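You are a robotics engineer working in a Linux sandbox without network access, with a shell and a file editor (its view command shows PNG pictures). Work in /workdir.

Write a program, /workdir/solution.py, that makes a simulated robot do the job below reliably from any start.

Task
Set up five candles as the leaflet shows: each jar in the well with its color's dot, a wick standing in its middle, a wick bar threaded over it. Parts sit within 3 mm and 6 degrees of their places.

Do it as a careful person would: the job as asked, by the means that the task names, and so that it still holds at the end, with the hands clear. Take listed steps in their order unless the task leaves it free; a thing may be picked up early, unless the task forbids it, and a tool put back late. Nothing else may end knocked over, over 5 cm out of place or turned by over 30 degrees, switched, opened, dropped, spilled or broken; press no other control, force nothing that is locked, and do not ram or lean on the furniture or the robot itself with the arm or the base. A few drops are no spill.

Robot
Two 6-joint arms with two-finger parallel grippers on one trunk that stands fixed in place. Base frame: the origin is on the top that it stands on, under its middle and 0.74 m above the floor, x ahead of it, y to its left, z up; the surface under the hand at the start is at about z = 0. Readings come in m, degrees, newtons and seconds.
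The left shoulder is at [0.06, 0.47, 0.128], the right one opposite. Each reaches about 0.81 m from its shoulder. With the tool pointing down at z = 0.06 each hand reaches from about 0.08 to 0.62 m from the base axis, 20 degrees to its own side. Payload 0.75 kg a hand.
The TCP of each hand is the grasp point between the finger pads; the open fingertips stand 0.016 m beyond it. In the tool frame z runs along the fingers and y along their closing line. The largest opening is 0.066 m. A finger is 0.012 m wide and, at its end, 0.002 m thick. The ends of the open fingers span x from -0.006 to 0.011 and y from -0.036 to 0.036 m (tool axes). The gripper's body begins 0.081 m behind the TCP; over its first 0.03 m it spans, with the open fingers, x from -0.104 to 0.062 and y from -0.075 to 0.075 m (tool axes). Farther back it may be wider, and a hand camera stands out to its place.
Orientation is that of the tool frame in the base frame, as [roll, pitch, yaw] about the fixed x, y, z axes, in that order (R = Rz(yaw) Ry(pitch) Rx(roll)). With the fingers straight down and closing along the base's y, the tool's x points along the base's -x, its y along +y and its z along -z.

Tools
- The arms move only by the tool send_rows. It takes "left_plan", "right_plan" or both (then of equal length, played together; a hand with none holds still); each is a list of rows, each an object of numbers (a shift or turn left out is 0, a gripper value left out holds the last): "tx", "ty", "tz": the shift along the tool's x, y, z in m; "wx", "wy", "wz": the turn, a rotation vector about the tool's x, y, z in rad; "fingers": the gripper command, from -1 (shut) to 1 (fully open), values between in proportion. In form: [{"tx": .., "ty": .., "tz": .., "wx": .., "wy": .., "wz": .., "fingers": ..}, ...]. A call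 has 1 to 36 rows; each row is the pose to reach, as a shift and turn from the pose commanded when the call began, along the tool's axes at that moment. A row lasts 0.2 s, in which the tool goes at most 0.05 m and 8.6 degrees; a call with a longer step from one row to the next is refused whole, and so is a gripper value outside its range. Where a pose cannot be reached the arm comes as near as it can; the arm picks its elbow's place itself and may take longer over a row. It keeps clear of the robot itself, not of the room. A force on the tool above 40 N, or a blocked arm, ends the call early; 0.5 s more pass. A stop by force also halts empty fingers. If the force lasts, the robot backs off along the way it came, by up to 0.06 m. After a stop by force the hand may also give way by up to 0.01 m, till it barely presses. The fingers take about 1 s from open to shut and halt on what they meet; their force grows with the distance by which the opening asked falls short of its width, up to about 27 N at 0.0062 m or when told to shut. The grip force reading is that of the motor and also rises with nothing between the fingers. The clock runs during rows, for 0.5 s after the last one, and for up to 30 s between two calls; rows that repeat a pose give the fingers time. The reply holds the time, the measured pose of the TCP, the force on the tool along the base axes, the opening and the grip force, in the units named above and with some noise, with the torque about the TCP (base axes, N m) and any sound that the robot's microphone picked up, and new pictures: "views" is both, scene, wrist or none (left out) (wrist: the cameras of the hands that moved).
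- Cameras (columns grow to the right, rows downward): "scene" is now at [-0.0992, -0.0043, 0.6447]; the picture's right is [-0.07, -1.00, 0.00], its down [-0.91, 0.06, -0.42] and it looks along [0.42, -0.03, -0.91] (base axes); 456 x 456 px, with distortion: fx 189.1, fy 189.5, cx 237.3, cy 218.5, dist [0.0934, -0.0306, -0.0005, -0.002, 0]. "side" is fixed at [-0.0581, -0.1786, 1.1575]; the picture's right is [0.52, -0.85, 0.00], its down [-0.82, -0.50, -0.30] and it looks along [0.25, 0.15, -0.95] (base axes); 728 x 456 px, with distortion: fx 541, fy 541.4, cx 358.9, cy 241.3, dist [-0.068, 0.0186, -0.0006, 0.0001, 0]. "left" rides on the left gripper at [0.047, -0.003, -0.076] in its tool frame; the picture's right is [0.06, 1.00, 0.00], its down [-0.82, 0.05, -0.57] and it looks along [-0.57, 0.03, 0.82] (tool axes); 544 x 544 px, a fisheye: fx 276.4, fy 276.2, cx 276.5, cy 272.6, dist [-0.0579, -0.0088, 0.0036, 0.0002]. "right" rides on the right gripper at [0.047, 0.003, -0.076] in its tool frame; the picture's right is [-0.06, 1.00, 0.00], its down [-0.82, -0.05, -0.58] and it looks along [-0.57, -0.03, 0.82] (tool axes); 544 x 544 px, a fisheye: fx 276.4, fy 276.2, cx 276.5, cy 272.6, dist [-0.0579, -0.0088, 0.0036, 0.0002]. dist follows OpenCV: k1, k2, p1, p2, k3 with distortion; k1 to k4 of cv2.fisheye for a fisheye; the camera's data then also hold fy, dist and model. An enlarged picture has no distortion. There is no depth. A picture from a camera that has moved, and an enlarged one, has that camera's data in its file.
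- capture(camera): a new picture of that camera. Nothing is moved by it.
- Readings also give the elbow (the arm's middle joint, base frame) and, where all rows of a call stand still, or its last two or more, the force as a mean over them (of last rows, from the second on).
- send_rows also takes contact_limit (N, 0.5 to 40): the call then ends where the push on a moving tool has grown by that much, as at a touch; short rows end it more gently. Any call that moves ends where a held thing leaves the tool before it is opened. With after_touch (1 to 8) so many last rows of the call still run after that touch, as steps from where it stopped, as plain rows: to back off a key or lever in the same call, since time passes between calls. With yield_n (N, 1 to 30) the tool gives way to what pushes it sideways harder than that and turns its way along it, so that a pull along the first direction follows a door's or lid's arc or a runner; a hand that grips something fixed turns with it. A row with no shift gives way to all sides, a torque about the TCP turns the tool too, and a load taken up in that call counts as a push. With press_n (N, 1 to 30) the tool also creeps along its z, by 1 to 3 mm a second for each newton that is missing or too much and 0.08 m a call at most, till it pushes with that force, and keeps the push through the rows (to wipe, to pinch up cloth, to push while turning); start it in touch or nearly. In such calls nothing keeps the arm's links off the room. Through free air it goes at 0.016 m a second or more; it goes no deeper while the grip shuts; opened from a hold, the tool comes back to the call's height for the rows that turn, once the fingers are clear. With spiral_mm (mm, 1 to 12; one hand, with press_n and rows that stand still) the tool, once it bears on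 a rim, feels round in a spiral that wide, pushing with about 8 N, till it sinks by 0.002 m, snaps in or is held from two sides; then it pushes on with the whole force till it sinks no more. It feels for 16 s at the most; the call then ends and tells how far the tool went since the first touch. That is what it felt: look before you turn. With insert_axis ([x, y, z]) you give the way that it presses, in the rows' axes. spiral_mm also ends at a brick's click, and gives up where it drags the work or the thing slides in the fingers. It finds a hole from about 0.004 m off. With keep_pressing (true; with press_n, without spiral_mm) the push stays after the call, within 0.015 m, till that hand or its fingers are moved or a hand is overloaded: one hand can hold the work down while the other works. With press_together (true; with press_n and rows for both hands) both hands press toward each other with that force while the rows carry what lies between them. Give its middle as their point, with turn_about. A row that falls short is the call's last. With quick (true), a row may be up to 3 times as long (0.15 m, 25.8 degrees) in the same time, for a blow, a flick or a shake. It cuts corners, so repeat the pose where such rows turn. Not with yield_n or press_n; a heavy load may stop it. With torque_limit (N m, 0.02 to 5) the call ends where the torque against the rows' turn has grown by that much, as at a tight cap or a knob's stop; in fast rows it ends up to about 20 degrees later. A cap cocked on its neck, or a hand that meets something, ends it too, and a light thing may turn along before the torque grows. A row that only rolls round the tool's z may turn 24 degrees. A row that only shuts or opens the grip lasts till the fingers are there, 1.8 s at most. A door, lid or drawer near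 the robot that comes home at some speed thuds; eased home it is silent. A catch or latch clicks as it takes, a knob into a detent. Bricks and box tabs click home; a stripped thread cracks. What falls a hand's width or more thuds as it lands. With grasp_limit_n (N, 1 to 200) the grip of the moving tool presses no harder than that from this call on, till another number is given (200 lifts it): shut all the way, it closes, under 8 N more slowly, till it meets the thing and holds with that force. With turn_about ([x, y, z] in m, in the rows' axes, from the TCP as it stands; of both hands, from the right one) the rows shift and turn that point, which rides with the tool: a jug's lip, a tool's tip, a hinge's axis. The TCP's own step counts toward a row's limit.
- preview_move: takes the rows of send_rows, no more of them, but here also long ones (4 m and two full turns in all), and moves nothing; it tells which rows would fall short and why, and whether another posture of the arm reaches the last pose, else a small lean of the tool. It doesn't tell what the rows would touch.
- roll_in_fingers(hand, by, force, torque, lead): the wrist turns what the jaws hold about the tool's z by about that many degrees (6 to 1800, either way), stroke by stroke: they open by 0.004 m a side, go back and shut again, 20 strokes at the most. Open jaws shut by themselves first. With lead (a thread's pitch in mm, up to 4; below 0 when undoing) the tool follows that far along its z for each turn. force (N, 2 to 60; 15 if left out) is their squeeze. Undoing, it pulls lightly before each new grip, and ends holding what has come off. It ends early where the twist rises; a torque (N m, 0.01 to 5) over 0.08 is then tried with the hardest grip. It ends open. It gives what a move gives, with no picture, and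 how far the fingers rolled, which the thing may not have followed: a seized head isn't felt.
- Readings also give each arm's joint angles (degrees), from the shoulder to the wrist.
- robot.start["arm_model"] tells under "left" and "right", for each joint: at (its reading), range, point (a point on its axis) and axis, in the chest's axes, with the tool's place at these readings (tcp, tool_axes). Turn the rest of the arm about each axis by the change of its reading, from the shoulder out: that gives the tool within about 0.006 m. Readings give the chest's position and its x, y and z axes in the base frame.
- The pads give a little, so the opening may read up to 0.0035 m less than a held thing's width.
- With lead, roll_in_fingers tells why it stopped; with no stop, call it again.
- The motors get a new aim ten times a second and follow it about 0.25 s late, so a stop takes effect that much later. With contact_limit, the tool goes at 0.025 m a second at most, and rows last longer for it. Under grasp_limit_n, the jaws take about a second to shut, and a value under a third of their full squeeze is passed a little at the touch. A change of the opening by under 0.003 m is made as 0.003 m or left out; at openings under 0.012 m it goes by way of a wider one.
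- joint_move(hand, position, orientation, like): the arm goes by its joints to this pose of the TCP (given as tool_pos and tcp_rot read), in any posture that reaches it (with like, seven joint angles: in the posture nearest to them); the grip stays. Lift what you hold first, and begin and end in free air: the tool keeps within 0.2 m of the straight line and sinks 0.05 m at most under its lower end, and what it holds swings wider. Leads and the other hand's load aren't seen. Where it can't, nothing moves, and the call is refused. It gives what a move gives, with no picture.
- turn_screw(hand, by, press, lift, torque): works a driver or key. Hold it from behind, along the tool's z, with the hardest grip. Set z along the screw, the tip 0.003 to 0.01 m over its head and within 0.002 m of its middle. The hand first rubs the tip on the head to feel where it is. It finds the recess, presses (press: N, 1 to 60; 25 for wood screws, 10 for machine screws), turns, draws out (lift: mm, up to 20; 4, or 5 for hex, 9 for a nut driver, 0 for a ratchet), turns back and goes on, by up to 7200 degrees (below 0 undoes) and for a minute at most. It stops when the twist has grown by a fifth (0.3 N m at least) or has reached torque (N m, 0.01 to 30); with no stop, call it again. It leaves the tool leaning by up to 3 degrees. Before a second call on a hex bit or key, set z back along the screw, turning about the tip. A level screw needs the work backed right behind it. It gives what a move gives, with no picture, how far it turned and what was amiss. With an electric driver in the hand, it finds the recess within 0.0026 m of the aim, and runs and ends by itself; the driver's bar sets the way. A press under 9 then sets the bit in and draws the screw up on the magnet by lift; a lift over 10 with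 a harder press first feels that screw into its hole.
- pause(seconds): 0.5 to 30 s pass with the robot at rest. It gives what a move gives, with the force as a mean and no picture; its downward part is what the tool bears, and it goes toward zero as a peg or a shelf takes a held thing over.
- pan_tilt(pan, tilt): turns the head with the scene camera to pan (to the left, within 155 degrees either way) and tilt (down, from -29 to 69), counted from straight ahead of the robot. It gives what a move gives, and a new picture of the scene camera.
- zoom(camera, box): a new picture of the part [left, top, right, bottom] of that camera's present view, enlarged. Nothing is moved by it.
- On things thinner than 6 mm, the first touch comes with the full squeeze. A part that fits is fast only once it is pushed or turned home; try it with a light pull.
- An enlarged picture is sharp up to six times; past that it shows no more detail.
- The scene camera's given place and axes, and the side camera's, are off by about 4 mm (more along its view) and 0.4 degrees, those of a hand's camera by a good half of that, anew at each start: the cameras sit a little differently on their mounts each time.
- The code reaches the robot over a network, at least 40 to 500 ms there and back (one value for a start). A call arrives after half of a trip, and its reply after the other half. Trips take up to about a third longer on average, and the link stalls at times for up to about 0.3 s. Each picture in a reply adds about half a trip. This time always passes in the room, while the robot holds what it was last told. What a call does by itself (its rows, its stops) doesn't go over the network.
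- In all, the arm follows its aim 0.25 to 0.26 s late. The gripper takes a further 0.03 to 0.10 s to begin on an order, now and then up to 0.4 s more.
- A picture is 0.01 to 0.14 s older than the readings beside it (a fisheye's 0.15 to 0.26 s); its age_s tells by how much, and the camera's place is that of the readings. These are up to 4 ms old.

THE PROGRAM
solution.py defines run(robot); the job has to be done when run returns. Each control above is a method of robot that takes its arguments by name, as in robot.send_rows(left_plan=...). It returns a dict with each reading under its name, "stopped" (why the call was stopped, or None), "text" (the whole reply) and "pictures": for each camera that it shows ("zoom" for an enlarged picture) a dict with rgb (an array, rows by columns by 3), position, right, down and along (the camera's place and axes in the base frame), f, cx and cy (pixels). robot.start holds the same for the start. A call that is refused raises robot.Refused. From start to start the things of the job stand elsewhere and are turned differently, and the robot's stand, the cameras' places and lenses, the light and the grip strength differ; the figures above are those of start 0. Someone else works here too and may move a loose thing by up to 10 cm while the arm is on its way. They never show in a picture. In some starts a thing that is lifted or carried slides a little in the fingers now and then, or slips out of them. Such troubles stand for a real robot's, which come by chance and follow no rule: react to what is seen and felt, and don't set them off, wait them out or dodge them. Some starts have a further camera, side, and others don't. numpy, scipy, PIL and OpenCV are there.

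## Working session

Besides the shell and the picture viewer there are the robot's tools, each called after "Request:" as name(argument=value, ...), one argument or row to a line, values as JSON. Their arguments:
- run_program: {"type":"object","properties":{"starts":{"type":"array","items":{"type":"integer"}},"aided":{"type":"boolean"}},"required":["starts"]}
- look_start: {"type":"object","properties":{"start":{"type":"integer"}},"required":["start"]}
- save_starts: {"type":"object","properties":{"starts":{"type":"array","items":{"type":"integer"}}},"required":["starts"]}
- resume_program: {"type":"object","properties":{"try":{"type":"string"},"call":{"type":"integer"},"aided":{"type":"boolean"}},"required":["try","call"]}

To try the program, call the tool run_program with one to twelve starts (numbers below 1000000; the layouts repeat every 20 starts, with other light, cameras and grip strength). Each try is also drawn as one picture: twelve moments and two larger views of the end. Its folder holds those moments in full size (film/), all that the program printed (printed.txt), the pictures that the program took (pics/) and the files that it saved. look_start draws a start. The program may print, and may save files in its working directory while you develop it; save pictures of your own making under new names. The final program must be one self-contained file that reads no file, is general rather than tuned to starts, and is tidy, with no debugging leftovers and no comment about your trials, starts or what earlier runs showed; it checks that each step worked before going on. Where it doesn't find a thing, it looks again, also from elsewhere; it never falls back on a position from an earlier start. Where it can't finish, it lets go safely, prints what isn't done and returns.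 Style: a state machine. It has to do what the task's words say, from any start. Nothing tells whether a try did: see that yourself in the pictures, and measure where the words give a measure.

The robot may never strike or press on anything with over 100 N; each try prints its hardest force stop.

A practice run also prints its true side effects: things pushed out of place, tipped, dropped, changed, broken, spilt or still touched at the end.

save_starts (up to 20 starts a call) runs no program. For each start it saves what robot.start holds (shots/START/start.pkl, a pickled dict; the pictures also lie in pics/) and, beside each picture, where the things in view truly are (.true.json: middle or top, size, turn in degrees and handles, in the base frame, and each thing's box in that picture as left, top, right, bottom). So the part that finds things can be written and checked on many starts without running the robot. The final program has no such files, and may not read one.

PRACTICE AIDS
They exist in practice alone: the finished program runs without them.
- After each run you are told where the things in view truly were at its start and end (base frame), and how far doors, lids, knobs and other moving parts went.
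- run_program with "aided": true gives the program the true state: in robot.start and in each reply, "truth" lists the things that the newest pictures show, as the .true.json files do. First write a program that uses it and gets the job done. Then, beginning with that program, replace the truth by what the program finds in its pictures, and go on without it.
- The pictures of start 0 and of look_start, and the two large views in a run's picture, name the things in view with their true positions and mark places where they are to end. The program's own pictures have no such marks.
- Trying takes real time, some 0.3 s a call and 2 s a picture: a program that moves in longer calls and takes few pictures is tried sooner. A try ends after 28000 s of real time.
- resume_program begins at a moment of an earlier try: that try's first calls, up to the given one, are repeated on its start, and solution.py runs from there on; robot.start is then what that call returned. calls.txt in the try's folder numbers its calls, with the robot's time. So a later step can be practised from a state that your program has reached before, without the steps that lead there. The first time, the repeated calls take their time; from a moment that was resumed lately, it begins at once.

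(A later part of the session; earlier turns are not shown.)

```bash
cd /workdir && cat dev/p6_*.py dev/p7_*.py
```

```text
# ---------------------------------------------------------------- the things on the table

PAD = np.array([0.002, 0, 0.008])
SLATE_BOXES = [((SLATE_FAR - SLATE_NEAR) / 2, SLATE_HALF, 0, SLATE_TOP)]
HOLDER_BOXES = [(HOLDER_L, HOLDER_W, 0, HOLDER_H)]
LEAFLET_BOXES = [(LEAFLET_W * (1 - k / 12), LEAFLET_L, 0.004, LEAFLET_H * (k + 1) / 12) for k in range(12)]
POLE_BOXES = [(0, 0, 0.055, 0.03), (0, 0, 0.04, 1)]
ARM_BASE_BOXES = [(0, 0, 0.115, 0.03), (0, 0, 0.075, 0.08), (0, 0, 0.065, 0.16)]


class Thing:
    """Something at the pose T that fills upright boxes: half length, half width, rounding and height of each."""

    def __init__(self, T, boxes):
        self.T, self.boxes = T, boxes

    @property
    def place(self):
        return self.T[:3, 3]

    @property
    def core(self):
        """Points well within it."""
        length, width, _, height = self.boxes[0]
        return apply(self.T, grid(np.linspace(-0.95, 0.95, 20) * length, np.linspace(-0.7, 0.7, 5) * width, [0.7 * height]))

    def blocks(self):
        """For each box its middle, its direction, its size and its top."""
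        return [(*self.place[:2], *unit(self.T[:2, 0]), *box[:3], self.place[2] + box[3]) for box in self.boxes]


class Part(Thing):
    """A part of a candle. Its frame has the origin in the middle of its foot.

    It is gripped at grip_height by fingers that come from the distance clear and keep hover off the table.
    In a candle its foot is at the height seat, and it is free to move sideways from the height entry on.
    A fit of the quality good shows that it is where it was known to be; to find it anew takes the quality sure.
    """

    turns, tilts, rolls, hover, heavy = range(0, 360, 15), (0, 10, 20, 30), (0,), 0.002, False

    def __init__(self, T=np.eye(4)):
        self.T = T

    @property
    def lying(self):
        return bool(lean(self.T) > 45)

    @property
    def body(self):
        return apply(self.T, self.points)

    @property
    def core(self):
        return (self.body + self.middle(self.T)) / 2

    def middle(self, T):
        return apply(T, self.height / 2 * UP)

    def blocks(self):
        if lean(self.T) < 3:
            return super().blocks()
        middle, size, angle = cv2.minAreaRect(self.body[:, :2].astype(np.float32))
        return [(*middle, *about('z', angle)[:2, 0], *np.divide(size, 2), 0, self.body[:, 2].max())]

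    def resting(self, middle, yaw=0.0, tilt=0.0, base=0.0):
        """The pose on a level base, with the middle over a place and the top leaning toward the heading yaw."""
        R = about('z', yaw) @ about('y', tilt)
        return pose((*(middle - self.height / 2 * R[:, 2])[:2], base - (self.points @ R[2]).min()), R)

    def grips(self, lying):
        """Each grip's tilt and roll, and the tool's pose in the part's frame."""
        tilts = [side * tilt for tilt in (45, 55, 70, 90, 110) for side in (1, -1)] if lying else self.tilts
        return [(tilt, roll, pose(self.grip_height * UP, about('x', roll)) @ tool_pose((0, 0, 0), 0, tilt) @ pose(-PAD))
                for roll in self.rolls for tilt in tilts]

    def between_pads(self, held):
        """The pose in the tool's frame into which the shutting fingers bring the part."""
        axis, gripped = unit(held[:3, 2] * (1, 0, 1)), apply(held, self.grip_height * UP) * (1, 0, 1)
        return pose(gripped - self.grip_height * axis, np.column_stack([np.cross((0, 1, 0), axis), (0, 1, 0), axis]))

    def fit_in(self, view, frame, guess, *search):
        """A fit of the part near a guess, with the search told in the axes of some other frame."""
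        M = inv(frame) @ guess
        fit = locate(view, frame, mounted(M, self.outline(guess)), *search)
        fit.T = fit.T @ M
        return fit

    def fit(self, view, guess, reach=0.012, tries=3):
        """A fit of the part, as it rests on something, within reach of a guess."""
        frame = pose((*self.middle(guess)[:2], apply(guess, self.points)[:, 2].min()))
        play = 0.1 if 3 < lean(guess) < 80 else 0.012
        return self.fit_in(view, frame, guess, [0.01, 0.01, 0.002, play, play, 0.1],
                           twists(x=(reach, 0.0008), y=(reach, 0.0008)), tries, 1.2, (4, 3, 2, 2))

    def fit_seat(self, view, seat):
        return self.fit(view, seat, 0.003)

    def fit_held(self, view, guess):
        """A fit of the part between the pads, where it can slide and swing."""
        frame = guess @ pose(self.grip_height * UP)
        stayed, aside = self.fit_in(view, frame, guess, self.play, twists(), 1, 1.2, (3, 2, 2)), self.play[0] / 3
        slides = twists(x=(4 * aside, aside), z=(0.009, 0.0005), ry=(0.18, 0.015)) - (0, 0, 0.003, 0, 0, 0)
        slid = self.fit_in(view, frame, guess, self.play, slides, 6)
        near = slid if slid.quality > stayed.quality + 0.03 else stayed
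        if near.quality > self.good:
            return near
        slides = twists(x=(12 * aside, aside), z=(0.015, 0.001), ry=(0.5, 0.025)) - (0, 0, 0.009, 0, 0, 0)
        far = self.fit_in(view, frame, guess, np.multiply(self.play, (6, 1, 6, 1, 10, 1)), slides, 8, 2, (6, 4, 3, 2, 2))
        return far if far.quality > near.quality + 0.15 else near

    def sits(self, fit, seat, slack=0.0):
        """Whether a fit, whose quality may fall short by slack, shows the part on its seat."""
        twisted = abs(wrap(heading(fit.T[:3, 0]) - heading(seat[:3, 0]), 180)) if len(self.turns) == 2 else 0
        return (fit.quality > self.good - slack and max(lean(fit.T), twisted) < 4
                and np.linalg.norm(fit.T[:3, 3] + self.height * fit.T[:3, 2] - seat[:3, 3] - self.height * UP) < 0.003)


class Jar(Part):
    boxes, height, flat, heavy = [(0, 0, JAR_R, JAR_H)], JAR_H, 90, True
    points = np.vstack([ring(z * UP, radius, 16)[0]
                        for z, radius in ((0, JAR_R / 2), (0, JAR_R), (JAR_H / 2, JAR_R), (JAR_H, JAR_R))])
    width, opening, grip_height, clear = 2 * JAR_R, FULL_OPENING, 0.044, 0.04
    seat, entry = WELL_FLOOR, SLATE_TOP + 0.02
    play, good, sure = [0.003, 0.001, 0.003, 0.01, 0.04, 1e-4], 0.58, 0.6

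    def __init__(self, colour):
        super().__init__()
        self.colour, self.name, self.examined = colour, colour + ' jar', False

    def outline(self, T):
        return lambda eye: jar_outline(eye, sunk=0.005 < T[2, 3] < SLATE_TOP - 0.002 and lean(T) < 20)

    def fit_held(self, view, guess):
        return super().fit_held(view.tinted(), guess)

    def fit_sunk(self, view, seat):
        """A fit of the jar in a well, where it sits or is cocked on the rim."""
        sitting = self.fit(view, seat, 0.002)
        rough = best_of(self.fit(view, self.resting(seat[:3, 3], yaw, tilt, WELL_FLOOR), 0.004, 1)
                        for yaw in range(0, 360, 24) for tilt in (10, 16))
        cocked = self.fit(view, rough.T, 0.002)
        return sitting if self.sits(sitting, seat) and sitting.quality > cocked.quality - 0.08 else cocked

    def tell_ends(self, view):
        """Tells the plain foot of the lying jar from its glinting mouth. False if the view shows neither."""
        eye = apply(inv(self.T), view.T[:3, 3])
        end = JAR_H * (eye[2] > JAR_H / 2)
        disc = view.pixels(apply(self.T, grid(*[np.linspace(-0.013, 0.013, 18)] * 2, [end])))
        if abs(unit(eye - end * UP)[2]) < 0.25 or not view.sees(disc).all():
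            return False
        slope = np.linalg.norm(np.dstack(np.gradient(view.smooth, axis=(0, 1))), axis=-1)
        if (sample(slope, disc).mean() > 4.5) != (end > 0):
            self.T = self.T @ pose(JAR_H * UP, about('x', 180))
        return True


class Wick(Part):
    name = 'wick'
    boxes, height, flat = [(0, 0, TAB_R, TAB_H), (0, 0, 0.005, WICK_H)], WICK_H, 95
    points = np.vstack([ring((0, 0, 0), TAB_R, 12)[0]] + [ring(z * UP, WICK_R, 4)[0] for z in np.linspace(0, WICK_H, 7)])
    width, opening, grip_height, clear, hover = 2 * WICK_R, 0.024, WICK_H - 0.014, 0.032, 0.0
    seat, entry = WELL_FLOOR + JAR_FLOOR, WELL_FLOOR + JAR_H + 0.015
    play, good, sure = [0.0001, 0.001, 0.003, 0.02, 0.05, 1e-4], 0.62, 0.7

    def outline(self, T):
        return wick_outline

    def fit_seat(self, view, seat):
        """A fit of the wick in a jar, where it stands or leans on the rim."""
        rim = seat[:3, 3] + (JAR_H - JAR_FLOOR) * UP
        inside = view.without([Jar.points + rim - JAR_H * UP], 1, [ring(rim, JAR_INNER, 24)[0]])
        swings = twists(y=(0.002, 0.001), z=(0.0045, 0.0015), rx=(0.24, 0.03), ry=(0.14, 0.035))
        rests = [pose(rim, about('z', yaw)) @ pose((JAR_INNER - WICK_R, 0, 0), about('y', 31)) for yaw in range(0, 360, 12)]
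        leaning = [self.fit_in(inside, rest, rest @ pose(-0.058 * UP), [0.0003, 0.003, 0.002, 0.1, 0.1, 1e-4], swings)
                   for rest in rests]
        fit = best_of([self.fit(inside, seat, 0.003), self.fit(inside, seat, 0.015)] + leaning)
        fit.T = pose(fit.place, turn_to(fit.T[:3, 2]))
        return fit


class Bar(Part):
    name = 'bar'
    boxes, height = [(BAR_L, BAR_W, 0, BAR_H)], BAR_H
    points = grid(np.linspace(-BAR_L, BAR_L, 9), [-BAR_W, BAR_W], [0, BAR_H])
    turns, tilts, rolls = (0, 180), (0, 10, 20, 28, 35), (0, 11, -11, 18, -18)
    width, opening, grip_height, clear = 2 * BAR_W, 0.028, 0.0125, 0.025
    seat, entry = WELL_FLOOR + JAR_H - BAR_FOOT, WELL_FLOOR + JAR_FLOOR + WICK_H + 0.012
    play, good, sure = [0.003, 0.001, 0.002, 0.03, 0.05, 0.03], 0.75, 0.8

    def outline(self, T):
        return bar_outline

    def pierced(self, view):
        """Whether a view shows a stem, paler than the wood, that stands out of the bar's hole."""
        pale, steps = view.smooth.min(-1) / (view.smooth.max(-1) + 20), np.arange(-0.002, 0.0021, 0.0005)
        stems = grid(steps, steps, BAR_H + np.linspace(0.004, 0.02, 8)).reshape(-1, 8, 3)
        wood = grid(np.linspace(-0.03, 0.03, 9), [-0.005, 0.005], [BAR_H])
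        stems, wood = (sample(pale, view.pixels(apply(self.T, points))) for points in (stems, wood))
        return stems.min(1).max() > 1.19 * np.median(wood)


STAGES = (Jar, Wick, Bar)


class Table:
    """What is known of the things on the table."""

    def __init__(self, arms, slate, colours):
        self.slate, self.colours = slate, colours
        self.plate = Thing(slate @ pose(((SLATE_NEAR + SLATE_FAR) / 2, 0, 0)), SLATE_BOXES)
        self.fixtures = [self.plate, Thing(pose(), POLE_BOXES)]
        self.fixtures += [Thing(pose(arm.shoulder * (1, 1, 0)), ARM_BASE_BOXES) for arm in arms]
        self.holder, self.leaflets, self.loose, self.placed = None, [], [], {}
        self.bare, self.doubts = False, []

    @property
    def parts(self):
        return self.loose + list(self.placed.values())

    @property
    def things(self):
        return [thing for thing in self.fixtures + [self.holder] + self.leaflets + self.parts if thing]

    def seat(self, kind, well):
        return self.slate @ pose((0, well_place(well)[1], kind.seat))

    def nearest_well(self, place):
        return min(range(5), key=lambda well: apart(place, self.seat(Jar, well)[:3, 3]))

    def on_slate(self, place):
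        x, y, _ = apply(inv(self.plate.T), place)
        return abs(x) < SLATE_BOXES[0][0] and abs(y) < SLATE_HALF

    def is_bare(self, place, radius):
        """Whether nothing but the table's top has been seen around a place."""
        cells = np.rint((np.vstack([place, ring(place, radius, 12)[0]])[:, :2] - TABLE_AREA[0]) / 0.01).astype(int)
        return bool(self.bare[tuple(np.clip(cells, 0, np.subtract(self.bare.shape, 1)).T)].mean() > 0.9)

    def missing(self):
        """One new part for each of those whose place is not known."""
        names = Counter(part.name for part in self.parts)
        return ([Jar(colour) for colour in self.colours if not names[colour + ' jar']]
                + [kind() for kind in (Wick, Bar) for _ in range(5 - names[kind.name])])

    def past_parts(self, view):
        """The view without what jars and bars hide."""
        return view.without([part.body for part in self.parts if not isinstance(part, Wick)], 4)

    def forget(self, thing):
        gone = [thing]
        if thing is self.holder:
            self.holder, gone = None, [part for part in self.loose if isinstance(part, Wick)]
        self.loose = [part for part in self.loose if part not in gone]
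        self.placed = {task: part for task, part in self.placed.items() if part not in gone}

    def reopen(self, task):
        """Counts a part that was in place among the loose ones again."""
        self.loose.append(self.placed.pop(task))

    def refit(self, part, view):
        """A fit of a part near where it is thought to be."""
        seat = self.seat(Wick, self.nearest_well(part.place))
        if isinstance(part, Wick) and not part.lying and apart(part.place, seat[:3, 3]) < JAR_INNER:
            return part.fit_seat(view, seat)
        return part.fit(view, part.T)

    def vanished(self, view):
        """The things in whose places a view from the head shows the bare table. Wicks are too thin to tell."""
        bare = view.paint('table')
        self.bare = np.maximum(Overhead(view, 0, 0.01).take(bare) > 0.5, self.bare)
        return [thing for thing in [self.plate, self.holder] + self.loose if thing and not isinstance(thing, Wick)
                and sample(bare, view.pixels(thing.core)).mean() > (0.4 if isinstance(thing, Part) else 0.15)]

    def slate_stays(self, view):
        fit = Fit(self.past_parts(view), self.slate, slate_outline, [0.002, 0.002, 0.001, 0.002, 0.002, 0.01], (4, 3, 2, 2))
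        return fit.quality > 0.45 and apart(fit.place, self.slate[:3, 3]) < 0.004

    def survey(self, views):
        """Takes note of what some views of the whole table show."""
        for thing in [thing for view in views for thing in self.vanished(view)]:
            self.forget(thing)
        self.find_holder(views)
        self.leaflets = self.leaflets or [Thing(T, LEAFLET_BOXES) for T in find_leaflets(views[-1])]
        self.discover(views)

    def find_holder(self, views):
        fits = [fit for view in views for fit in find_blocks(view, 'dark wood', (HOLDER_L, HOLDER_W, HOLDER_H), holder_outline, 1)]
        fit = best_of(fits) if fits else None
        if fit and fit.quality > 0.6 and not (self.holder and apart(fit.place, self.holder.place) < 0.006):
            self.forget(self.holder)
            self.holder = Thing(on_level(fit.T), HOLDER_BOXES)

    def discover(self, views):
        """Looks for the missing parts in some views: first for standing ones, then for fallen ones."""
        if not self.holder:
            self.find_holder(views)
        for fallen in (False, True):
            for sought in {part.name: part for part in self.missing()}.values():
                search = {Jar: self.jar_fits, Wick: self.wick_fits, Bar: self.bar_fits}[type(sought)]
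                for fit in sorted((fit for view in views for fit in search(view, sought, fallen)), key=lambda fit: -fit.merit):
                    part = next((part for part in self.missing() if part.name == sought.name), None)
                    if part and fit.quality > part.sure and self.is_new(part, fit.T, fit.quality > 0.88):
                        part.T = fit.T if lean(fit.T) > 3 else upright(fit.T)
                        self.loose.append(part)

    def is_new(self, part, T, certain=True):
        """Whether a part seen at T is none of the known ones nor, if uncertain, one looked for there in vain."""
        def near(others):
            return sum(name == part.name and apart(part.middle(T), place) < 0.015 for name, place in others)
        return not near((other.name, other.middle(other.T)) for other in self.parts) and (certain or near(self.doubts) < 2)

    def jar_fits(self, view, jar, fallen):
        for blob in find_blobs(view, jar.colour):
            for base in (0, SLATE_TOP):
                place = view.at_height(jar.middle(blob), base + JAR_H / 2)
                seat = self.seat(Jar, self.nearest_well(place))
                if base and apart(place, seat[:3, 3]) < 0.02:
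                    yield jar.fit_sunk(view, seat)
                if self.on_slate(place) == (base > 0):
                    fit = jar.fit(view, jar.resting(place, base=base), 0.018)
                    if fallen:
                        rough = best_of(jar.fit(view, jar.resting(place, yaw, tilt, base), 0.014, 1)
                                        for yaw in range(0, 360, 15) for tilt in (20, jar.flat))
                        other = jar.fit(view, rough.T, 0.004)
                        yield other if other.quality > fit.quality + 0.12 else fit
                    elif fit.quality > 0.65 and apart(fit.place, seat[:3, 3]) > 0.009:
                        yield fit

    def wick_fits(self, view, wick, fallen):
        if not fallen:
            for T in [self.holder.T @ pose((k * HOLDER_PITCH, 0, HOLDER_FLOOR)) for k in range(-2, 3) if self.holder]:
                if self.is_new(wick, T) and stem_seen(view, T) > 0.6:
                    yield wick.fit(view, T, 0.005)
            for kind, well in self.placed:
                if kind is Jar and (Wick, well) not in self.placed:
                    yield wick.fit_seat(view, self.seat(Wick, well))
            return
        view = view.without([part.body for part in self.parts], 4)
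        standing, lying = find_stems(view)
        yield from (wick.fit(view, T, 0.006) for T in standing if self.is_bare(T[:3, 3], 0.02))
        for T in lying:
            base = SLATE_TOP * self.on_slate(T[:3, 3])
            if base or self.is_bare(T[:3, 3], 0.03):
                guesses = [wick.resting(T[:3, 3], heading(T[:3, 0]) + yaw, wick.flat, base) for yaw in (0, 180)]
                yield best_of(wick.fit(view, guess) for guess in guesses)

    def bar_fits(self, view, bar, fallen):
        for base in (SLATE_TOP, Bar.seat) if fallen else (0,):
            for fit in find_blocks(view, 'light wood', (BAR_L, BAR_W, BAR_H), bar_outline, 9, base):
                if self.on_slate(fit.place) == fallen:
                    yield fit


# ---------------------------------------------------------------- planning

STAND_OFF = 0.035

# An arm takes a part with the tool at the pose grasp in the part's frame, and brings it to the pose goal.
Move = namedtuple('Move', 'cost arm part tilt grasp goal', defaults=[np.inf] + [None] * 5)


def cheapest(moves):
    return min(moves, key=lambda move: move.cost, default=Move())


class Space:
    """The free room among some things."""

    def __init__(self, things):
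        self.blocks = np.array([block for thing in things for block in thing.blocks()], np.float32).T

    def gap(self, points):
        """The least distance from the points to any of the things."""
        x, y, cos, sin, length, width, rounding, top = self.blocks
        px, py, pz = points.T.astype(np.float32)[:, :, None]
        along, across = np.abs((px - x) * cos + (py - y) * sin), np.abs((py - y) * cos - (px - x) * sin)
        aside = np.hypot(np.maximum(along - length, 0), np.maximum(across - width, 0)) - rounding
        return float(np.hypot(np.maximum(aside, 0), np.maximum(pz - top, 0)).min())

    def room(self, arm, T, points):
        """The gap left by the forearm and by points that go with the tool at T, and by the hand to its own arm."""
        wrist, rail = apply(T, (0, 0, -0.2)), apply(T, RAIL) - arm.shoulder
        rail[:, 2] = np.maximum(rail[:, 2] - 0.03, 0)
        reach = np.array([0, 0.06, 0.12]) * (arm.stretch(T) > 0.45)
        forearm = wrist + reach[:, None] * unit(arm.shoulder - wrist)
        return min(self.gap(apply(T, points)), self.gap(forearm) - 0.035, np.linalg.norm(rail, axis=1).min() - 0.095)

    def hold(self, arm, part, T, rise, grip, limit=np.inf, lifts=(0,)):
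        """The cost and the tool's pose of the best way to have the part at T in a grip and to rise from there.

        lifts: by how much the hand may stay higher than the grip asks, so as to keep clear of things.
        """
        points, options, best = hand_points(part.opening), [], (limit, None)
        for angle in part.turns:
            tool = T @ pose(R=about('z', angle)) @ grip
            heights = apply(tool, points)[:, 2]
            lift, stretch = max(part.hover - heights.min(), 0), max(arm.stretch(tool), arm.stretch(raised(tool, rise)))
            twisted = abs(wrap(heading(-tool[:3, 0]) - heading(tool[:3, 3] - arm.shoulder)))
            if stretch < 0.588 and twisted < 165 and lift < 0.008 and heights[points[:, 2] < -0.05].min() + lift > 0.022:
                effort = (twisted / 100) ** 2 + (max(stretch - 0.53, 0) / 0.04) ** 2 + ((180 - lean(tool)) / 28) ** 2
                options += [(effort + more / 0.001, raised(tool, lift + more)) for more in lifts if lift + more < 0.008]
        for effort, tool in sorted(options, key=lambda option: option[0]):
            if effort >= best[0]:
                break
            room = self.room(arm, tool, points)
            cost = effort + (max(0.022 - room, 0) / 0.008) ** 2
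            if room > 0.004 and cost < best[0]:
                back = arm.backed(tool, part.clear + STAND_OFF)
                if self.room(arm, back, points) > 0.01 and all(arm.solve(T) is not None for T in (tool, raised(tool, rise), back)):
                    best = (cost, tool)
        return best if best[1] is not None else (np.inf, None)

    def route(self, arm, goal, points, floor):
        """Poses that lead to the goal, short, clear of things and as low as the height floor allows."""
        def room(T):
            return min(self.room(arm, T, points), apply(T, points)[:, 2].min() + 0.008)

        def spare(T):
            return room(T) + 0.003 - min([0.022] + [there + 0.4 * apart(T[:3, 3], end) for end, there in ends])

        start = arm.tool
        a, b, ends = start[:3, 3], goal[:3, 3], [(T[:3, 3], room(T)) for T in (start, goal)]
        first, last = heading(a - arm.shoulder), heading(b - arm.shoulder)
        vias = [(t, arm.shoulder + about('z', first + t * (last - first)) @ (radius, 0, 0))
                for t in (0.2, 0.5, 0.8) for radius in (0.2, 0.26, 0.33, 0.4, 0.47)]
        options = [(3 * z + (apart(a, b) if via is None else 0.03 + apart(a, via) + apart(via, b)), z, t, via)
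                   for z in np.arange(max(min(a[2], b[2]), floor), max(a[2], b[2], 0.26) + 0.02, 0.02) for t, via in [(0, None)] + vias]
        best = (-0.012, None)
        for _, z, t, via in sorted(options, key=lambda option: option[0]):
            poses = [arm.drawn_in(raised(T, max(z - T[2, 3], 0))) for T in (start, goal)] + [goal]
            if via is not None:
                near = start if t < 0.4 else goal
                R = about('z', heading(via - arm.shoulder) - heading(near[:3, 3] - arm.shoulder)) @ near[:3, :3]
                poses.insert(1, arm.drawn_in(pose((*via[:2], max(z, a[2] + t * (b[2] - a[2]))), R)))
            if min(map(spare, poses)) > best[0]:
                least = min((spare(arm.true(q)) for q in arm.path(poses, 0.02)), default=-1)
                if least > 0:
                    return poses
                best = max(best, (least, poses), key=lambda item: item[0])
        if best[1] is None:
            raise Trouble('no free way')
        return best[1]


class Planner:
    """Finds out which arm can move a part in which grip."""

    def __init__(self, table, arms, failures):
        self.table, self.arms, self.failures = table, arms, failures

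    def space(self, part, T):
        """The room for a hand that has a part at T. With a bar, it may reach into the jar below."""
        return Space(thing for thing in self.table.things if thing is not part and not (
            isinstance(part, Bar) and isinstance(thing, Jar) and apart(thing.place, T[:3, 3]) < JAR_R))

    def rise(self, part, T):
        """How far a part has to be lifted from T to be free."""
        return max(part.entry - T[2, 3], 0.02) if self.table.on_slate(part.middle(T)) else 0.02

    def direct(self, part, start, goal, limit=np.inf):
        """The cheapest move of a part from one pose to another in one grip, if it costs less than the limit."""
        best, here, there = Move(), self.space(part, start), self.space(part, goal)
        for tilt, roll, grip in part.grips(lean(start) > 45):
            for arm in self.arms:
                cost = 0.7 * abs(roll) + 3 * self.failures[part.name, arm.side, tilt]
                first, tool = here.hold(arm, part, start, self.rise(part, start), grip, limit - cost, (0, 0.003, 0.006))
                if tool is not None:
                    closed = inv(part.between_pads(inv(tool) @ start))
                    cost += first + there.hold(arm, part, goal, self.rise(part, goal), closed, limit - cost - first)[0]
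                    if cost < limit:
                        best, limit = Move(cost, arm, part, tilt, inv(start) @ tool, goal), cost
        return best

    def spots(self, part, near):
        """Upright poses on the bare table where a part may be put down: near a place, and between the arms."""
        space, radius = self.space(part, pose()), max(part.boxes[0][0], part.boxes[0][2])
        places = [(place, space.gap(place[None]) - radius)
                  for place in grid(np.arange(0.1, 0.47, 0.02), np.arange(-0.4, 0.41, 0.02), [0])]
        places = [(place, min(room, 0.04)) for place, room in places if room > 0.015 and self.table.is_bare(place, radius)]
        chosen = []
        for count, distance in ((4, lambda place: apart(place, near)),
                                (11, lambda place: max(apart(place, arm.shoulder) for arm in self.arms))):
            for place, _ in sorted(places, key=lambda item: distance(item[0]) - 3 * item[1]):
                if len(chosen) < count and all(apart(place, other) > 0.05 for other in chosen):
                    chosen.append(place)
        return [pose(place, about('z', heading(place - arm.shoulder)))
                for place in chosen for arm in self.arms[:1 if len(part.turns) > 2 else 2]]

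    def aside(self, part, away_from=None):
        """A move that stands a part on the bare table, or else lays it where it can be stood up."""
        best = Move()
        spots = [spot for spot in self.spots(part, part.place)
                 if away_from is None or apart(spot[:3, 3], away_from.place) > 0.13]
        for spot in spots:
            best = cheapest([best, self.direct(part, part.T, spot, best.cost)])
        if best.arm is None and part.lying:
            for place in (spot[:3, 3] for spot in spots):
                for arm in self.arms:
                    spot = part.resting(place, heading(arm.shoulder - place), part.flat)
                    if self.space(part, spot).gap(apply(spot, part.points)) > 0.015:
                        best = cheapest([best, self.relay(part, spot, pose(place), best.cost)])
        return best

    def relay(self, part, spot, goal, limit):
        """The first of two moves that bring a part to a goal by way of a spot, with the cost of both."""
        rest = self.direct(part, spot, goal, limit - 3).cost + 3
        move = self.direct(part, part.T, spot, 2 * (limit - rest)) if rest < limit else Move()
        return move._replace(cost=rest + move.cost / 2)

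    def toward(self, parts, seat):
        """The best move that brings one of some parts to a seat, or on its way there."""
        best, standing = Move(), [part for part in parts if not part.lying]
        for part in standing:
            best = cheapest([best, self.direct(part, part.T, seat, best.cost)])
        for part in standing if best.cost > 7 else []:
            for spot in self.spots(part, part.place):
                best = cheapest([best, self.relay(part, spot, seat, best.cost)])
        return best if best.arm else cheapest(self.aside(part) for part in parts if part.lying)

    def clearing(self, parts):
        """A move that takes a loose neighbour away from one of some parts."""
        pairs = [(apart(part.place, other.place), part, other) for part in parts for other in self.table.loose]
        moves = (self.aside(other, part) for distance, part, other in sorted(pairs, key=lambda pair: pair[0])
                 if other is not part and distance < 0.11)
        return next((move for move in moves if move.arm), Move())
```

```bash
cd /workdir && cat dev/p8_*.py
```

```text
# ---------------------------------------------------------------- the job

class Job:
    """A state machine: each state is a method that returns the next one."""

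    def __init__(self, robot):
        self.robot, self.arms = robot, [Arm(robot, side) for side in ('left', 'right')]
        self.wide = self.head = self.table = self.planner = None
        self.arm = self.part = self.move = self.task = self.taken = self.held = self.target = None
        self.failures, self.troubles, self.tries, self.rounds, self.reviews = Counter(), 0, 0, 0, 0
        self.searched, self.last_lost = False, None

    def run(self):
        state = self.prepare
        while state:
            self.robot.note('state', state.__name__, self.part and self.part.name, self.arm and self.arm.side, self.task and self.task[1])
            try:
                state = state()
            except (Trouble, self.robot.Refused) as trouble:
                print(f'{state.__name__}: {trouble}')
                self.troubles += 1
                state = self.recover if self.troubles < 7 else self.give_up if self.troubles < 9 else None
        undone = [f'{kind.__name__.lower()} {well + 1}' for kind in STAGES for well in range(5)
                  if not self.table or (kind, well) not in self.table.placed]
        print('Not done, counted from the left: ' + ', '.join(undone) if undone else 'All five candles are set up.')

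    # -- looking

    def zoom(self, centre, half):
        """An enlarged view from the head of a square around a place."""
        corners = self.wide.pixels(np.asarray(centre) + grid([-half, half], [-half, half], [0]))
        size = self.wide.usable.shape[0] - 1
        reach = min(np.ptp(corners, axis=0).max(), size) / 2
        middle = np.clip((corners.min(0) + corners.max(0)) / 2, reach, size - reach)
        box = [int(v) for v in (*(middle - reach), *(middle + reach))]
        view = View(self.robot.zoom(camera='scene', box=box)['pictures']['zoom'])
        view.T = self.head @ view.given
        self.robot.note('view', view.T, None, None, None)
        return view

    def watch(self):
        """Finds again, from the head, the loose parts that someone has moved."""
        view = View(self.robot.capture(camera='scene')['pictures']['scene'])
        view.T = self.head @ view.given
        for thing in self.table.vanished(view):
            if thing is self.table.plate:
                raise Trouble('the slate has been moved')
            if self.held is None or thing is not self.part:
                self.lose(thing, self.zoom(thing.place, 0.17))

    def lose(self, thing, *views):
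        """Gives up what is known of a thing, and looks for it in some views."""
        self.searched, self.last_lost = False, thing.place
        self.table.forget(thing)
        self.table.discover(views)
        self.robot.note('lose', getattr(thing, 'name', 'holder'), thing.T, [(p.name, p.T) for p in self.table.loose[-1:]], len(self.table.missing()))

    def doubt(self, part, *views):
        """Loses a part that may have been something else than it seemed."""
        self.table.doubts.append((part.name, part.middle(part.T)))
        self.lose(part, *views)

    def look(self, arm):
        """A view from the hand. Where it shows the slate well, the arm is placed in the world by that."""
        arm.drift, slate = np.eye(4), self.table.slate
        view = arm.look()
        if self.held is not None:
            self.part.T = arm.tool @ self.held
        clear = self.table.past_parts(arm.past_hand(view))
        if len(arm.sightings) < 3:
            limit = np.radians(4 if arm.sightings else 8)
            turns = twists(rx=(limit, 0.0105), ry=(limit, 0.0105), rz=(limit, 0.035))[:, 3:] @ view.T[:3, :3].T @ slate[:3, :3]
            moves = np.c_[np.cross(apply(inv(slate), view.T[:3, 3]), turns), turns]
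            fit = locate(clear, slate, slate_outline, [0.02] * 3 + [0.1] * 3, moves, 2, 3, (10, 8, 5, 3, 2, 2))
        else:
            fit = Fit(clear, slate, slate_outline, [0.002] * 3 + [0.006] * 3, (8, 5, 3, 2, 2))
        self.robot.note('slate', arm.side, fit.quality, fit.matched.sum(), twist_of(inv(slate) @ fit.T))
        if fit.matched.sum() > max(30, 0.7 * fit.seen.sum()) or fit.matched.sum() > max(50, 0.45 * fit.seen.sum()):
            arm.drift = slate @ inv(arm.learn(view, fit, slate))
            view.T = arm.tool @ arm.mount()
        self.robot.note('view', view.T, arm.mount(), arm.opening, arm.drift)
        return view

    def glance(self, arm):
        return arm.past_hand(self.look(arm))

    def glances(self, stands):
        """One view after the other from those of some pairs of an arm and a pose that have room."""
        for arm, T in stands:
            if arm.solve(T) is not None and Space(self.table.things).room(arm, T, hand_points(FULL_OPENING)) > 0.03:
                self.make_way(arm)
                self.travel(arm, T, FULL_OPENING)
                yield self.glance(arm)

    def see_held(self):
        """Measures how the part lies in the hand, and gives a view of what lies behind it."""
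        arm, part = self.arm, self.part
        view = self.look(arm)
        fit = part.fit_held(view, arm.tool @ self.held)
        self.robot.note('held', fit.quality, fit.T, arm.tool @ self.held, arm.opening)
        if fit.quality < 0.45 or not self.holding():
            raise Trouble(f'the {part.name} is not seen in the hand')
        part.T, self.held = fit.T, inv(arm.tool) @ fit.T
        return arm.past_hand(view).without([part.body])

    def sight(self):
        """Looks at the part to be taken. True if it is about where it was thought to be, and still to be moved."""
        part, thought, view = self.part, self.part.T, self.glance(self.arm)
        return (not self.seated(view) and self.refind(view)
                and apart(part.place, thought[:3, 3]) < 0.01 and part.T[:3, 2] @ thought[:3, 2] > 0.98)

    def refind(self, view):
        """Measures the part's pose anew in a view. If it is not there, it is lost."""
        part = self.part
        fit = self.table.refit(part, view)
        self.robot.note('near', fit.quality, fit.T, part.T)
        if fit.quality < part.good:
            self.doubt(part, view)
            return False
        part.T = fit.T if lean(fit.T) > 3 else upright(fit.T)
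        return True

    def seated(self, view):
        """Whether a view shows the part on its seat. The task is then done, unless a bar has missed its wick."""
        part, table, seat = self.part, self.table, self.table.seat(*self.task)
        if not self.suits(part, self.task) or apart(part.place, seat[:3, 3]) > 0.02:
            return False
        fit = part.fit_seat(view, seat)
        self.robot.note('check', fit.quality, way(seat, fit.T))
        if not part.sits(fit, seat):
            return False
        part.T = on_level(fit.T, part.seat)
        if isinstance(part, Bar) and not part.pierced(view):
            print('check: no wick stands out of the bar')
            self.blame()
            table.reopen((Wick, self.task[1]))
        else:
            table.forget(part)
            table.placed[self.task], self.troubles = part, 0
        return True

    # -- moving

    def holding(self):
        return self.held is not None and self.arm.opening > max(self.part.width - 0.0045, 0.0008)

    def travel(self, arm, goal, opening=None):
        arm.drift, points = np.eye(4), hand_points(max(arm.opening, opening or 0))
        carried = self.part if self.held is not None and arm is self.arm else None
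        if carried:
            points = np.vstack([points, apply(self.held, carried.points)])
        space = Space(thing for thing in self.table.things if thing is not carried)
        arm.move(*space.route(arm, goal, points, 0.14 if self.table.missing() else 0), opening=opening)

    def park(self, *arms):
        for arm in arms:
            if np.linalg.norm(way(arm.tool, arm.parking)[:3]) > 0.03:
                self.travel(arm, arm.parking)

    def make_way(self, arm):
        self.park(*(other for other in self.arms if other is not arm))

    def bring(self, T, speed):
        """Moves the held part to a pose."""
        self.arm.move(T @ inv(self.held), speed=speed)

    def hover(self, goals, extra=0.0):
        """Brings the held part over the first goal that its grip allows, and makes that its target."""
        for goal in goals:
            rise = self.planner.rise(self.part, goal) + extra
            tool = self.planner.space(self.part, goal).hold(self.arm, self.part, goal, rise, inv(self.held))[1]
            if tool is not None:
                self.target = tool @ self.held
                return self.travel(self.arm, raised(tool, rise))
        raise Trouble(f'no place for the {self.part.name}')

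    def height(self):
        """How far the held part is above its target."""
        return (self.arm.tool @ self.held)[2, 3] - self.target[2, 3]

    def align(self, goal, above, point=np.eye(4)):
        """Brings a point of the held part above a goal, from where it will sink right onto that."""
        for _ in range(4):
            self.arm.settle(goal, self.held @ point, above, 0.0007)
            self.see_held()
            miss = self.arm.miss(goal, self.held @ point, above)
            self.robot.note('align', miss)
            if np.hypot(*miss[:2]) < 0.0009 and abs(miss[2]) < 0.0025:
                break

    def let_go(self):
        arm, part = self.arm, self.part
        T, self.held = arm.tool @ self.held, None
        part.T = pose((*T[:2, 3], self.target[2, 3]), self.target[:3, :3])
        arm.grip(part.opening)
        arm.move(arm.backed(arm.tool, part.clear + 0.01), speed=0.06)

    def again(self, state, why):
        self.tries += 1
        if self.tries > 4:
            raise Trouble(why)
        return state

    def blame(self):
        """Makes the move that has just failed dearer, and its task later."""
        if self.move:
            self.failures.update([self.task, (self.part.name, self.arm.side, self.move.tilt)])
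            self.move = None

    # -- states: getting to know the table

    def prepare(self):
        for arm in self.arms:
            arm.anchor()
            arm.move(arm.drawn_in(raised(arm.tool, max(0.28 - arm.tool[2, 3], 0))), arm.parking, opening=FULL_OPENING)
        return self.orient

    def orient(self):
        """Finds the slate, which then tells where the cameras truly are, and the colours of its dots."""
        self.head = np.eye(4)
        for pan in (-10, 10, -30):
            self.wide = View(self.robot.pan_tilt(pan=pan, tilt=60)['pictures']['scene'])
            for rough in find_slate(self.wide):
                view = self.zoom(rough.place, 0.24)
                for fit in find_slate(view):
                    dots = view.pixels(apply(fit.T, [well_place(well) + (DOT_X, 0, 0) for well in range(5)]))
                    colours = [COLOURS[k] for k in np.argmax([sample(view.paint(c), dots) for c in COLOURS], 0)]
                    if fit.quality > 0.5 and len(set(colours)) == 5:
                        self.table, self.head = Table(self.arms, on_level(fit.T), colours), on_level(fit.T) @ inv(fit.T)
                        self.planner = Planner(self.table, self.arms, self.failures)
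                        return self.survey
        print('The slate with its five dots is not to be seen.')
        return None

    def survey(self):
        self.park(*self.arms)
        views = [self.zoom((0.29, y, 0), 0.27) for y in (0.2, -0.1, -0.42)]
        if not any(map(self.table.slate_stays, views)):
            return self.again(self.orient, 'the slate is not where it was')
        self.table.survey(views)
        self.robot.note('survey', self.table.slate, self.table.colours, [(p.name, p.T) for p in self.table.loose], [t.T for t in [self.table.holder] + self.table.leaflets if t])
        return self.calibrate

    def calibrate(self):
        """Has each arm learn how far its readings are off, by looking at the slate from several sides."""
        slate = self.table.slate
        for arm in self.arms[::-1]:
            if len(arm.sightings) < 3:
                self.make_way(arm)
                self.travel(arm, tool_pose((0.22, 0.25 * arm.sign, 0.2), -50 * arm.sign), FULL_OPENING)
                arm.find_mount()
                along = np.clip(apply(inv(slate), arm.shoulder)[1], -0.12, 0.12)
                for swing, tilt, height, shift in ((0, 15, 0.29, 0), (-45, 0, 0.25, 0), (45, 10, 0.25, 0.08), (0, 25, 0.23, 0.2)):
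                    centre = apply(slate, (0, along + shift * (arm.sign < 0), 0))
                    self.travel(arm, arm.overlooking(centre, swing, tilt, height))
                    self.look(arm)
                if len(arm.sightings) < 3:
                    raise Trouble(f'the {arm.side} hand does not see the slate')
        return self.scan

    def scan(self):
        """Looks with the hands' cameras for the parts that the head does not see, first where one was lost."""
        stands = [(arm, tool_pose(arm.shoulder * (1, 1, 0) + about('z', yaw) @ (radius, 0, 0.17), yaw, 15))
                  for arm in self.arms for yaw, radius in grid(np.array([-100, -65, -30, 5]) * arm.sign, [0.22, 0.42])]
        if self.last_lost is not None:
            stands.sort(key=lambda stand: apart(stand[1][:3, 3], self.last_lost))
            arm = min(self.arms, key=lambda arm: apart(arm.shoulder, self.last_lost))
            stands[:0] = [(arm, arm.overlooking(self.last_lost, swing, tilt, 0.24))
                          for swing, tilt in ((0, 0), (-60, 10), (60, 10))]
        for view in self.glances(stands if self.table.missing() else []):
            self.table.discover([view])
            if not self.table.missing():
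                break
        self.searched = True
        return self.choose

    def examine(self):
        """Looks at an end of a fallen jar, to learn which way round it lies."""
        jar, stands = self.part, []
        middle, jar.examined = jar.middle(jar.T), True
        for arm in sorted(self.arms, key=lambda arm: apart(arm.shoulder, middle)):
            swing = wrap(heading(jar.T[:3, 2]) - heading(middle - arm.shoulder), 180)
            stands += [(arm, arm.overlooking(middle, swing + more, 22, 0.24)) for more in (0, -25, 25, 180)]
        for view in self.glances(stands):
            if not self.refind(view) or jar.tell_ends(view):
                break
        self.robot.note('ends', jar.name, jar.T, jar.T[:3, 2])
        return self.choose

    def choose(self):
        """Picks the next move. A loose part on the slate goes first; then jars, wicks and bars have their turns."""
        table, self.move, self.rounds = self.table, None, self.rounds + 1
        self.watch()
        if table.missing() and not self.searched:
            return self.survey
        for part in table.loose:
            if isinstance(part, Jar) and part.lying and not part.examined:
                self.part = part
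                return self.examine
        tasks = [(kind, well) for stage, kind in enumerate(STAGES) for well in range(5)
                 if (kind, well) not in table.placed and self.failures[kind, well] < 8
                 and (stage == 0 or (STAGES[stage - 1], well) in table.placed)]
        if not tasks or self.rounds > 100:
            return self.review
        tasks = [(kind, well) for kind, well in tasks if kind is tasks[0][0]]
        self.task = min(tasks, key=lambda task: self.failures[task] // 2)
        parts = [part for part in table.loose if self.suits(part, self.task)]
        strays = [part for part in table.loose if table.on_slate(part.middle(part.T))]
        if strays:
            stray = max(strays, key=lambda part: STAGES.index(type(part)))
            own = [task for task in tasks if self.suits(stray, task)]
            if own:
                self.task, parts = min(own, key=lambda task: apart(table.seat(*task)[:3, 3], stray.place)), [stray]
            else:
                self.move = self.planner.aside(stray)
        if not self.move or not self.move.arm:
            self.move = self.planner.toward(parts, table.seat(*self.task))
        if not self.move.arm:
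            self.move = self.planner.clearing(parts)
        if not self.move.arm:
            for part in parts:
                if part.lying:
                    self.doubt(part)
            self.failures[self.task] += 3
            self.move, self.searched = None, False
            return self.choose
        self.arm, self.part = self.move.arm, self.move.part
        self.robot.note('plan', self.part.name, self.arm.side, self.move.cost, self.part.T @ self.move.grasp, self.move.goal)
        return self.approach

    def suits(self, part, task):
        return isinstance(part, task[0]) and (not isinstance(part, Jar) or part.colour == self.table.colours[task[1]])

    # -- states: moving a part

    def approach(self):
        arm, part = self.arm, self.part
        self.make_way(arm)
        self.travel(arm, arm.backed(part.T @ self.move.grasp, part.clear + STAND_OFF), part.opening)
        if not self.sight():
            return self.choose
        arm.move(arm.backed(part.T @ self.move.grasp, part.clear), speed=0.08)
        return self.take if self.sight() else self.choose

    def take(self):
        arm, part = self.arm, self.part
        grasp = part.T @ self.move.grasp
        arm.settle(arm.backed(grasp, part.clear), within=0.002, height=0.008, tries=2)
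        arm.learn_lag(*arm.move(grasp, speed=0.04))
        arm.settle(grasp, within=0.001, height=0.0015, tries=5)
        arm.grip(0, part.heavy)
        self.robot.note('gripped', arm.opening, arm.tool)
        self.taken = self.held = part.between_pads(inv(arm.tool) @ part.T)
        if not self.holding() or arm.opening > part.width + 0.002:
            self.held = None
            raise Trouble(f'the fingers have not shut on the {part.name}')
        return self.lift

    def lift(self):
        T = self.arm.tool @ self.held
        rise = self.planner.rise(self.part, T)
        if rise > 0.02 and 3 < lean(T) < 45:
            T = upright(T)
            self.bring(raised(T, 0.006), 0.03)
        self.arm.move(self.arm.drawn_in(raised(T, rise) @ inv(self.held)), speed=0.05)
        self.see_held()
        if self.move and np.linalg.norm(way(self.taken, self.held)[:3]) > 0.012:
            raise Trouble(f'the {self.part.name} has slid in the fingers')
        return self.carry

    def carry(self):
        """Brings the part over its goal; if there is none, or the grip does not allow it, over a spot on the table."""
        self.watch()
        self.hover(([self.move.goal] if self.move else []) + self.planner.spots(self.part, self.part.place))
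        self.tries = 0
        if not self.table.on_slate(self.target[:3, 3]):
            return self.put_down
        return {Jar: self.insert_jar, Wick: self.insert_wick, Bar: self.thread_bar}[type(self.part)]

    def put_down(self):
        self.see_held()
        self.arm.settle(raised(self.target, 0.006), self.held, within=0.003, tries=2)
        self.bring(raised(self.target, -0.0025), 0.015)
        self.let_go()
        self.troubles = 0
        return self.choose

    def insert_jar(self):
        depth = SLATE_TOP - WELL_FLOOR
        self.see_held()
        self.align(raised(self.target, depth + 0.0015), 0.0025)
        self.arm.sink(self.height() - depth + 0.0045, self.held[:3, 3])
        self.robot.note('down', 0, way(self.target, self.arm.tool @ self.held), self.arm.aim - self.arm.q)
        if self.height() < depth - 0.0015:
            self.bring(raised(self.target, -0.003), 0.015)
            self.see_held()
        self.robot.note('down', 1, way(self.target, self.arm.tool @ self.held), self.arm.aim - self.arm.q)
        if self.height() < 0.003 and lean(self.part.T) < 3:
            return self.release
        self.bring(raised(self.target, depth + 0.012), 0.04)
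        return self.again(self.insert_jar, 'the jar does not go into its well')

    def insert_wick(self):
        jar = self.table.placed[Jar, self.task[1]]
        view = self.see_held()
        if not self.tries:
            seat = self.table.seat(Jar, self.task[1])
            fit = jar.fit(view, seat, 0.002)
            self.robot.note('jar', fit.quality, way(seat, fit.T))
            if jar.sits(fit, seat):
                off = fit.place - seat[:3, 3]
                jar.T[:2, 3] = seat[:2, 3] + off[:2] * 0.0009 / max(np.hypot(*off[:2]), 0.0009)
            self.target[:2, 3] = jar.place[:2]
            self.bring(raised(self.target, 0.02), 0.05)
            self.see_held()
        self.align(raised(self.target, 0.002), 0.003)
        self.arm.sink(self.height() + 0.003, self.held[:3, 3])
        foot = self.see_held().at_height(self.part.place, Wick.seat + 0.001)
        self.robot.note('down', 0, way(self.target, self.arm.tool @ self.held), self.arm.aim - self.arm.q)
        self.robot.note('foot', foot - jar.place)
        if apart(foot, jar.place) < 0.0016 and self.height() < 0.002:
            return self.release
        self.target[:2, 3] = jar.place[:2] + np.clip(self.part.place - foot, -0.001, 0.001)[:2] * (self.height() < 0)
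        self.bring(raised(self.target, 0.012), 0.04)
        return self.again(self.insert_wick, 'the wick does not come to the middle of its jar')

    def thread_bar(self):
        """Holds the bar aside to see the wick's tip, and then lowers its hole over that."""
        arm, wick, hole = self.arm, self.table.placed[Wick, self.task[1]], pose(BAR_FOOT * UP)
        high, seat = raised(self.target, Bar.entry - Bar.seat), self.table.seat(Wick, self.task[1])
        for T in sorted((high @ pose((0.03, y, 0)) @ inv(self.held) for y in (-0.022, 0.022)), key=arm.stretch):
            arm.move(arm.drawn_in(T), speed=0.06)
            view = self.see_held()
            fit = wick.fit(view, wick.T, 0.003)
            self.robot.note('tip', fit.quality, apply(fit.T, WICK_H * UP) - apply(seat, WICK_H * UP), fit.T)
            if wick.sits(fit, seat):
                break
        else:
            self.table.reopen((Wick, self.task[1]))
            raise Trouble('the wick does not stand in its place')
        goal = pose(apply(fit.T, (WICK_H - 0.001) * UP), self.target[:3, :3])
        self.bring(raised(goal, 0.014) @ inv(hole), 0.05)
        self.align(goal, 0.0045, hole)
        aimed = self.held
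        arm.sink(0.006 - way(self.part.T @ hole, goal)[2], (aimed @ hole)[:3, 3])
        self.see_held()
        self.robot.note('down', 0, way(goal, self.part.T @ hole), arm.aim - arm.q)
        swing = np.degrees(np.linalg.norm(way(aimed, self.held)[3:]))
        if swing > 10:
            raise Trouble('the bar has swung in the fingers')
        if swing < 2.5 and way(goal, self.part.T @ hole)[2] < -0.002:
            return self.seat_bar
        self.bring(high, 0.04)
        return self.again(self.thread_bar, 'the wick does not go through the bar')

    def seat_bar(self):
        self.target[:2, 3] = (self.table.placed[Jar, self.task[1]].place + self.table.seat(*self.task)[:3, 3])[:2] / 2
        self.bring(raised(self.target, 0.01), 0.02)
        self.arm.settle(raised(self.target, BAR_FOOT), self.held, 0.003, 0.001, tries=4)
        self.bring(raised(self.target, -0.0008), 0.015)
        self.see_held()
        self.robot.note('down', 1, way(self.target, self.part.T), self.arm.aim - self.arm.q)
        if self.height() < 0.0025 and apart(self.part.place, self.target[:3, 3]) < 0.0016:
            return self.release
        return self.again(self.seat_bar, 'the bar does not sit on its jar')

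    def release(self):
        self.let_go()
        return self.check

    def check(self):
        """Looks at the part from where the hand is and, if that leaves doubt, from above."""
        if self.seated(self.glance(self.arm)):
            return self.choose
        self.travel(self.arm, self.arm.overlooking(self.part.place, 0, 0, 0.23))
        view = self.glance(self.arm)
        if not self.seated(view):
            print(f'check: the {self.part.name} is not in its place')
            self.blame()
            self.lose(self.part, view)
        return self.choose

    # -- states: troubles and the end

    def recover(self):
        """Backs off. A part still held is put down; one that is gone from the hand is looked for."""
        self.blame()
        arm = self.arm
        if self.holding():
            self.part.T = arm.tool @ self.held
            self.bring(raised(self.part.T, min(self.planner.rise(self.part, self.part.T), 0.015)), 0.04)
        elif arm:
            if self.held is not None:
                self.part.T, self.held = arm.tool @ self.held, None
                self.lose(self.part)
            if arm.opening < self.part.opening - 0.003:
                arm.grip(self.part.opening)
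            arm.move(arm.drawn_in(raised(arm.tool, 0.04 if arm.tool[2, 3] < 0.2 else 0.005)), speed=0.06)
        for stopped in (arm for arm in self.arms if arm.stopped):
            stopped.anchor()
        if self.holding():
            return self.lift if self.troubles < 2 or self.troubles % 2 else self.shed
        return self.survey if self.table else self.prepare

    def shed(self):
        """Sets a part that lies badly in the hand on the table, as it was taken: the table's top then rights it."""
        self.held = self.taken
        self.arm.move(self.arm.drawn_in(raised(self.arm.tool, max(0.17 - self.arm.tool[2, 3], 0.005))), speed=0.06)
        self.hover(self.planner.spots(self.part, self.part.place), 0.13)
        self.bring(raised(self.target, 0.04), 0.06)
        self.bring(self.target, 0.02)
        self.let_go()
        return self.choose

    def review(self):
        """Looks at the candles from the head, with the hands clear. What seems amiss is taken up again."""
        table, self.reviews = self.table, self.reviews + 1
        self.park(*self.arms)
        count, topmost = len(table.placed), {well: kind for kind, well in table.placed}
        for well, kind in topmost.items():
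            part, seat = table.placed[kind, well], table.seat(kind, well)
            fit = part.fit_seat(self.zoom(seat[:3, 3], 0.12), seat)
            self.robot.note('review', part.name, fit.quality, way(seat, fit.T))
            if not part.sits(fit, seat, 0.17):
                table.reopen((kind, well))
        return self.choose if len(table.placed) < count and self.reviews < 3 else None

    def give_up(self):
        """Sets down what is held where it is, and takes the hands away."""
        if self.holding():
            self.part.T = self.arm.tool @ self.held
            drop = min(self.planner.space(self.part, pose()).gap(self.part.body), self.part.body[:, 2].min())
            self.target = raised(self.part.T, -drop)
            self.bring(self.target, 0.03)
            self.let_go()
        self.held = None
        self.park(*self.arms if self.table else [])


def run(robot):
    Job(robot).run()
```

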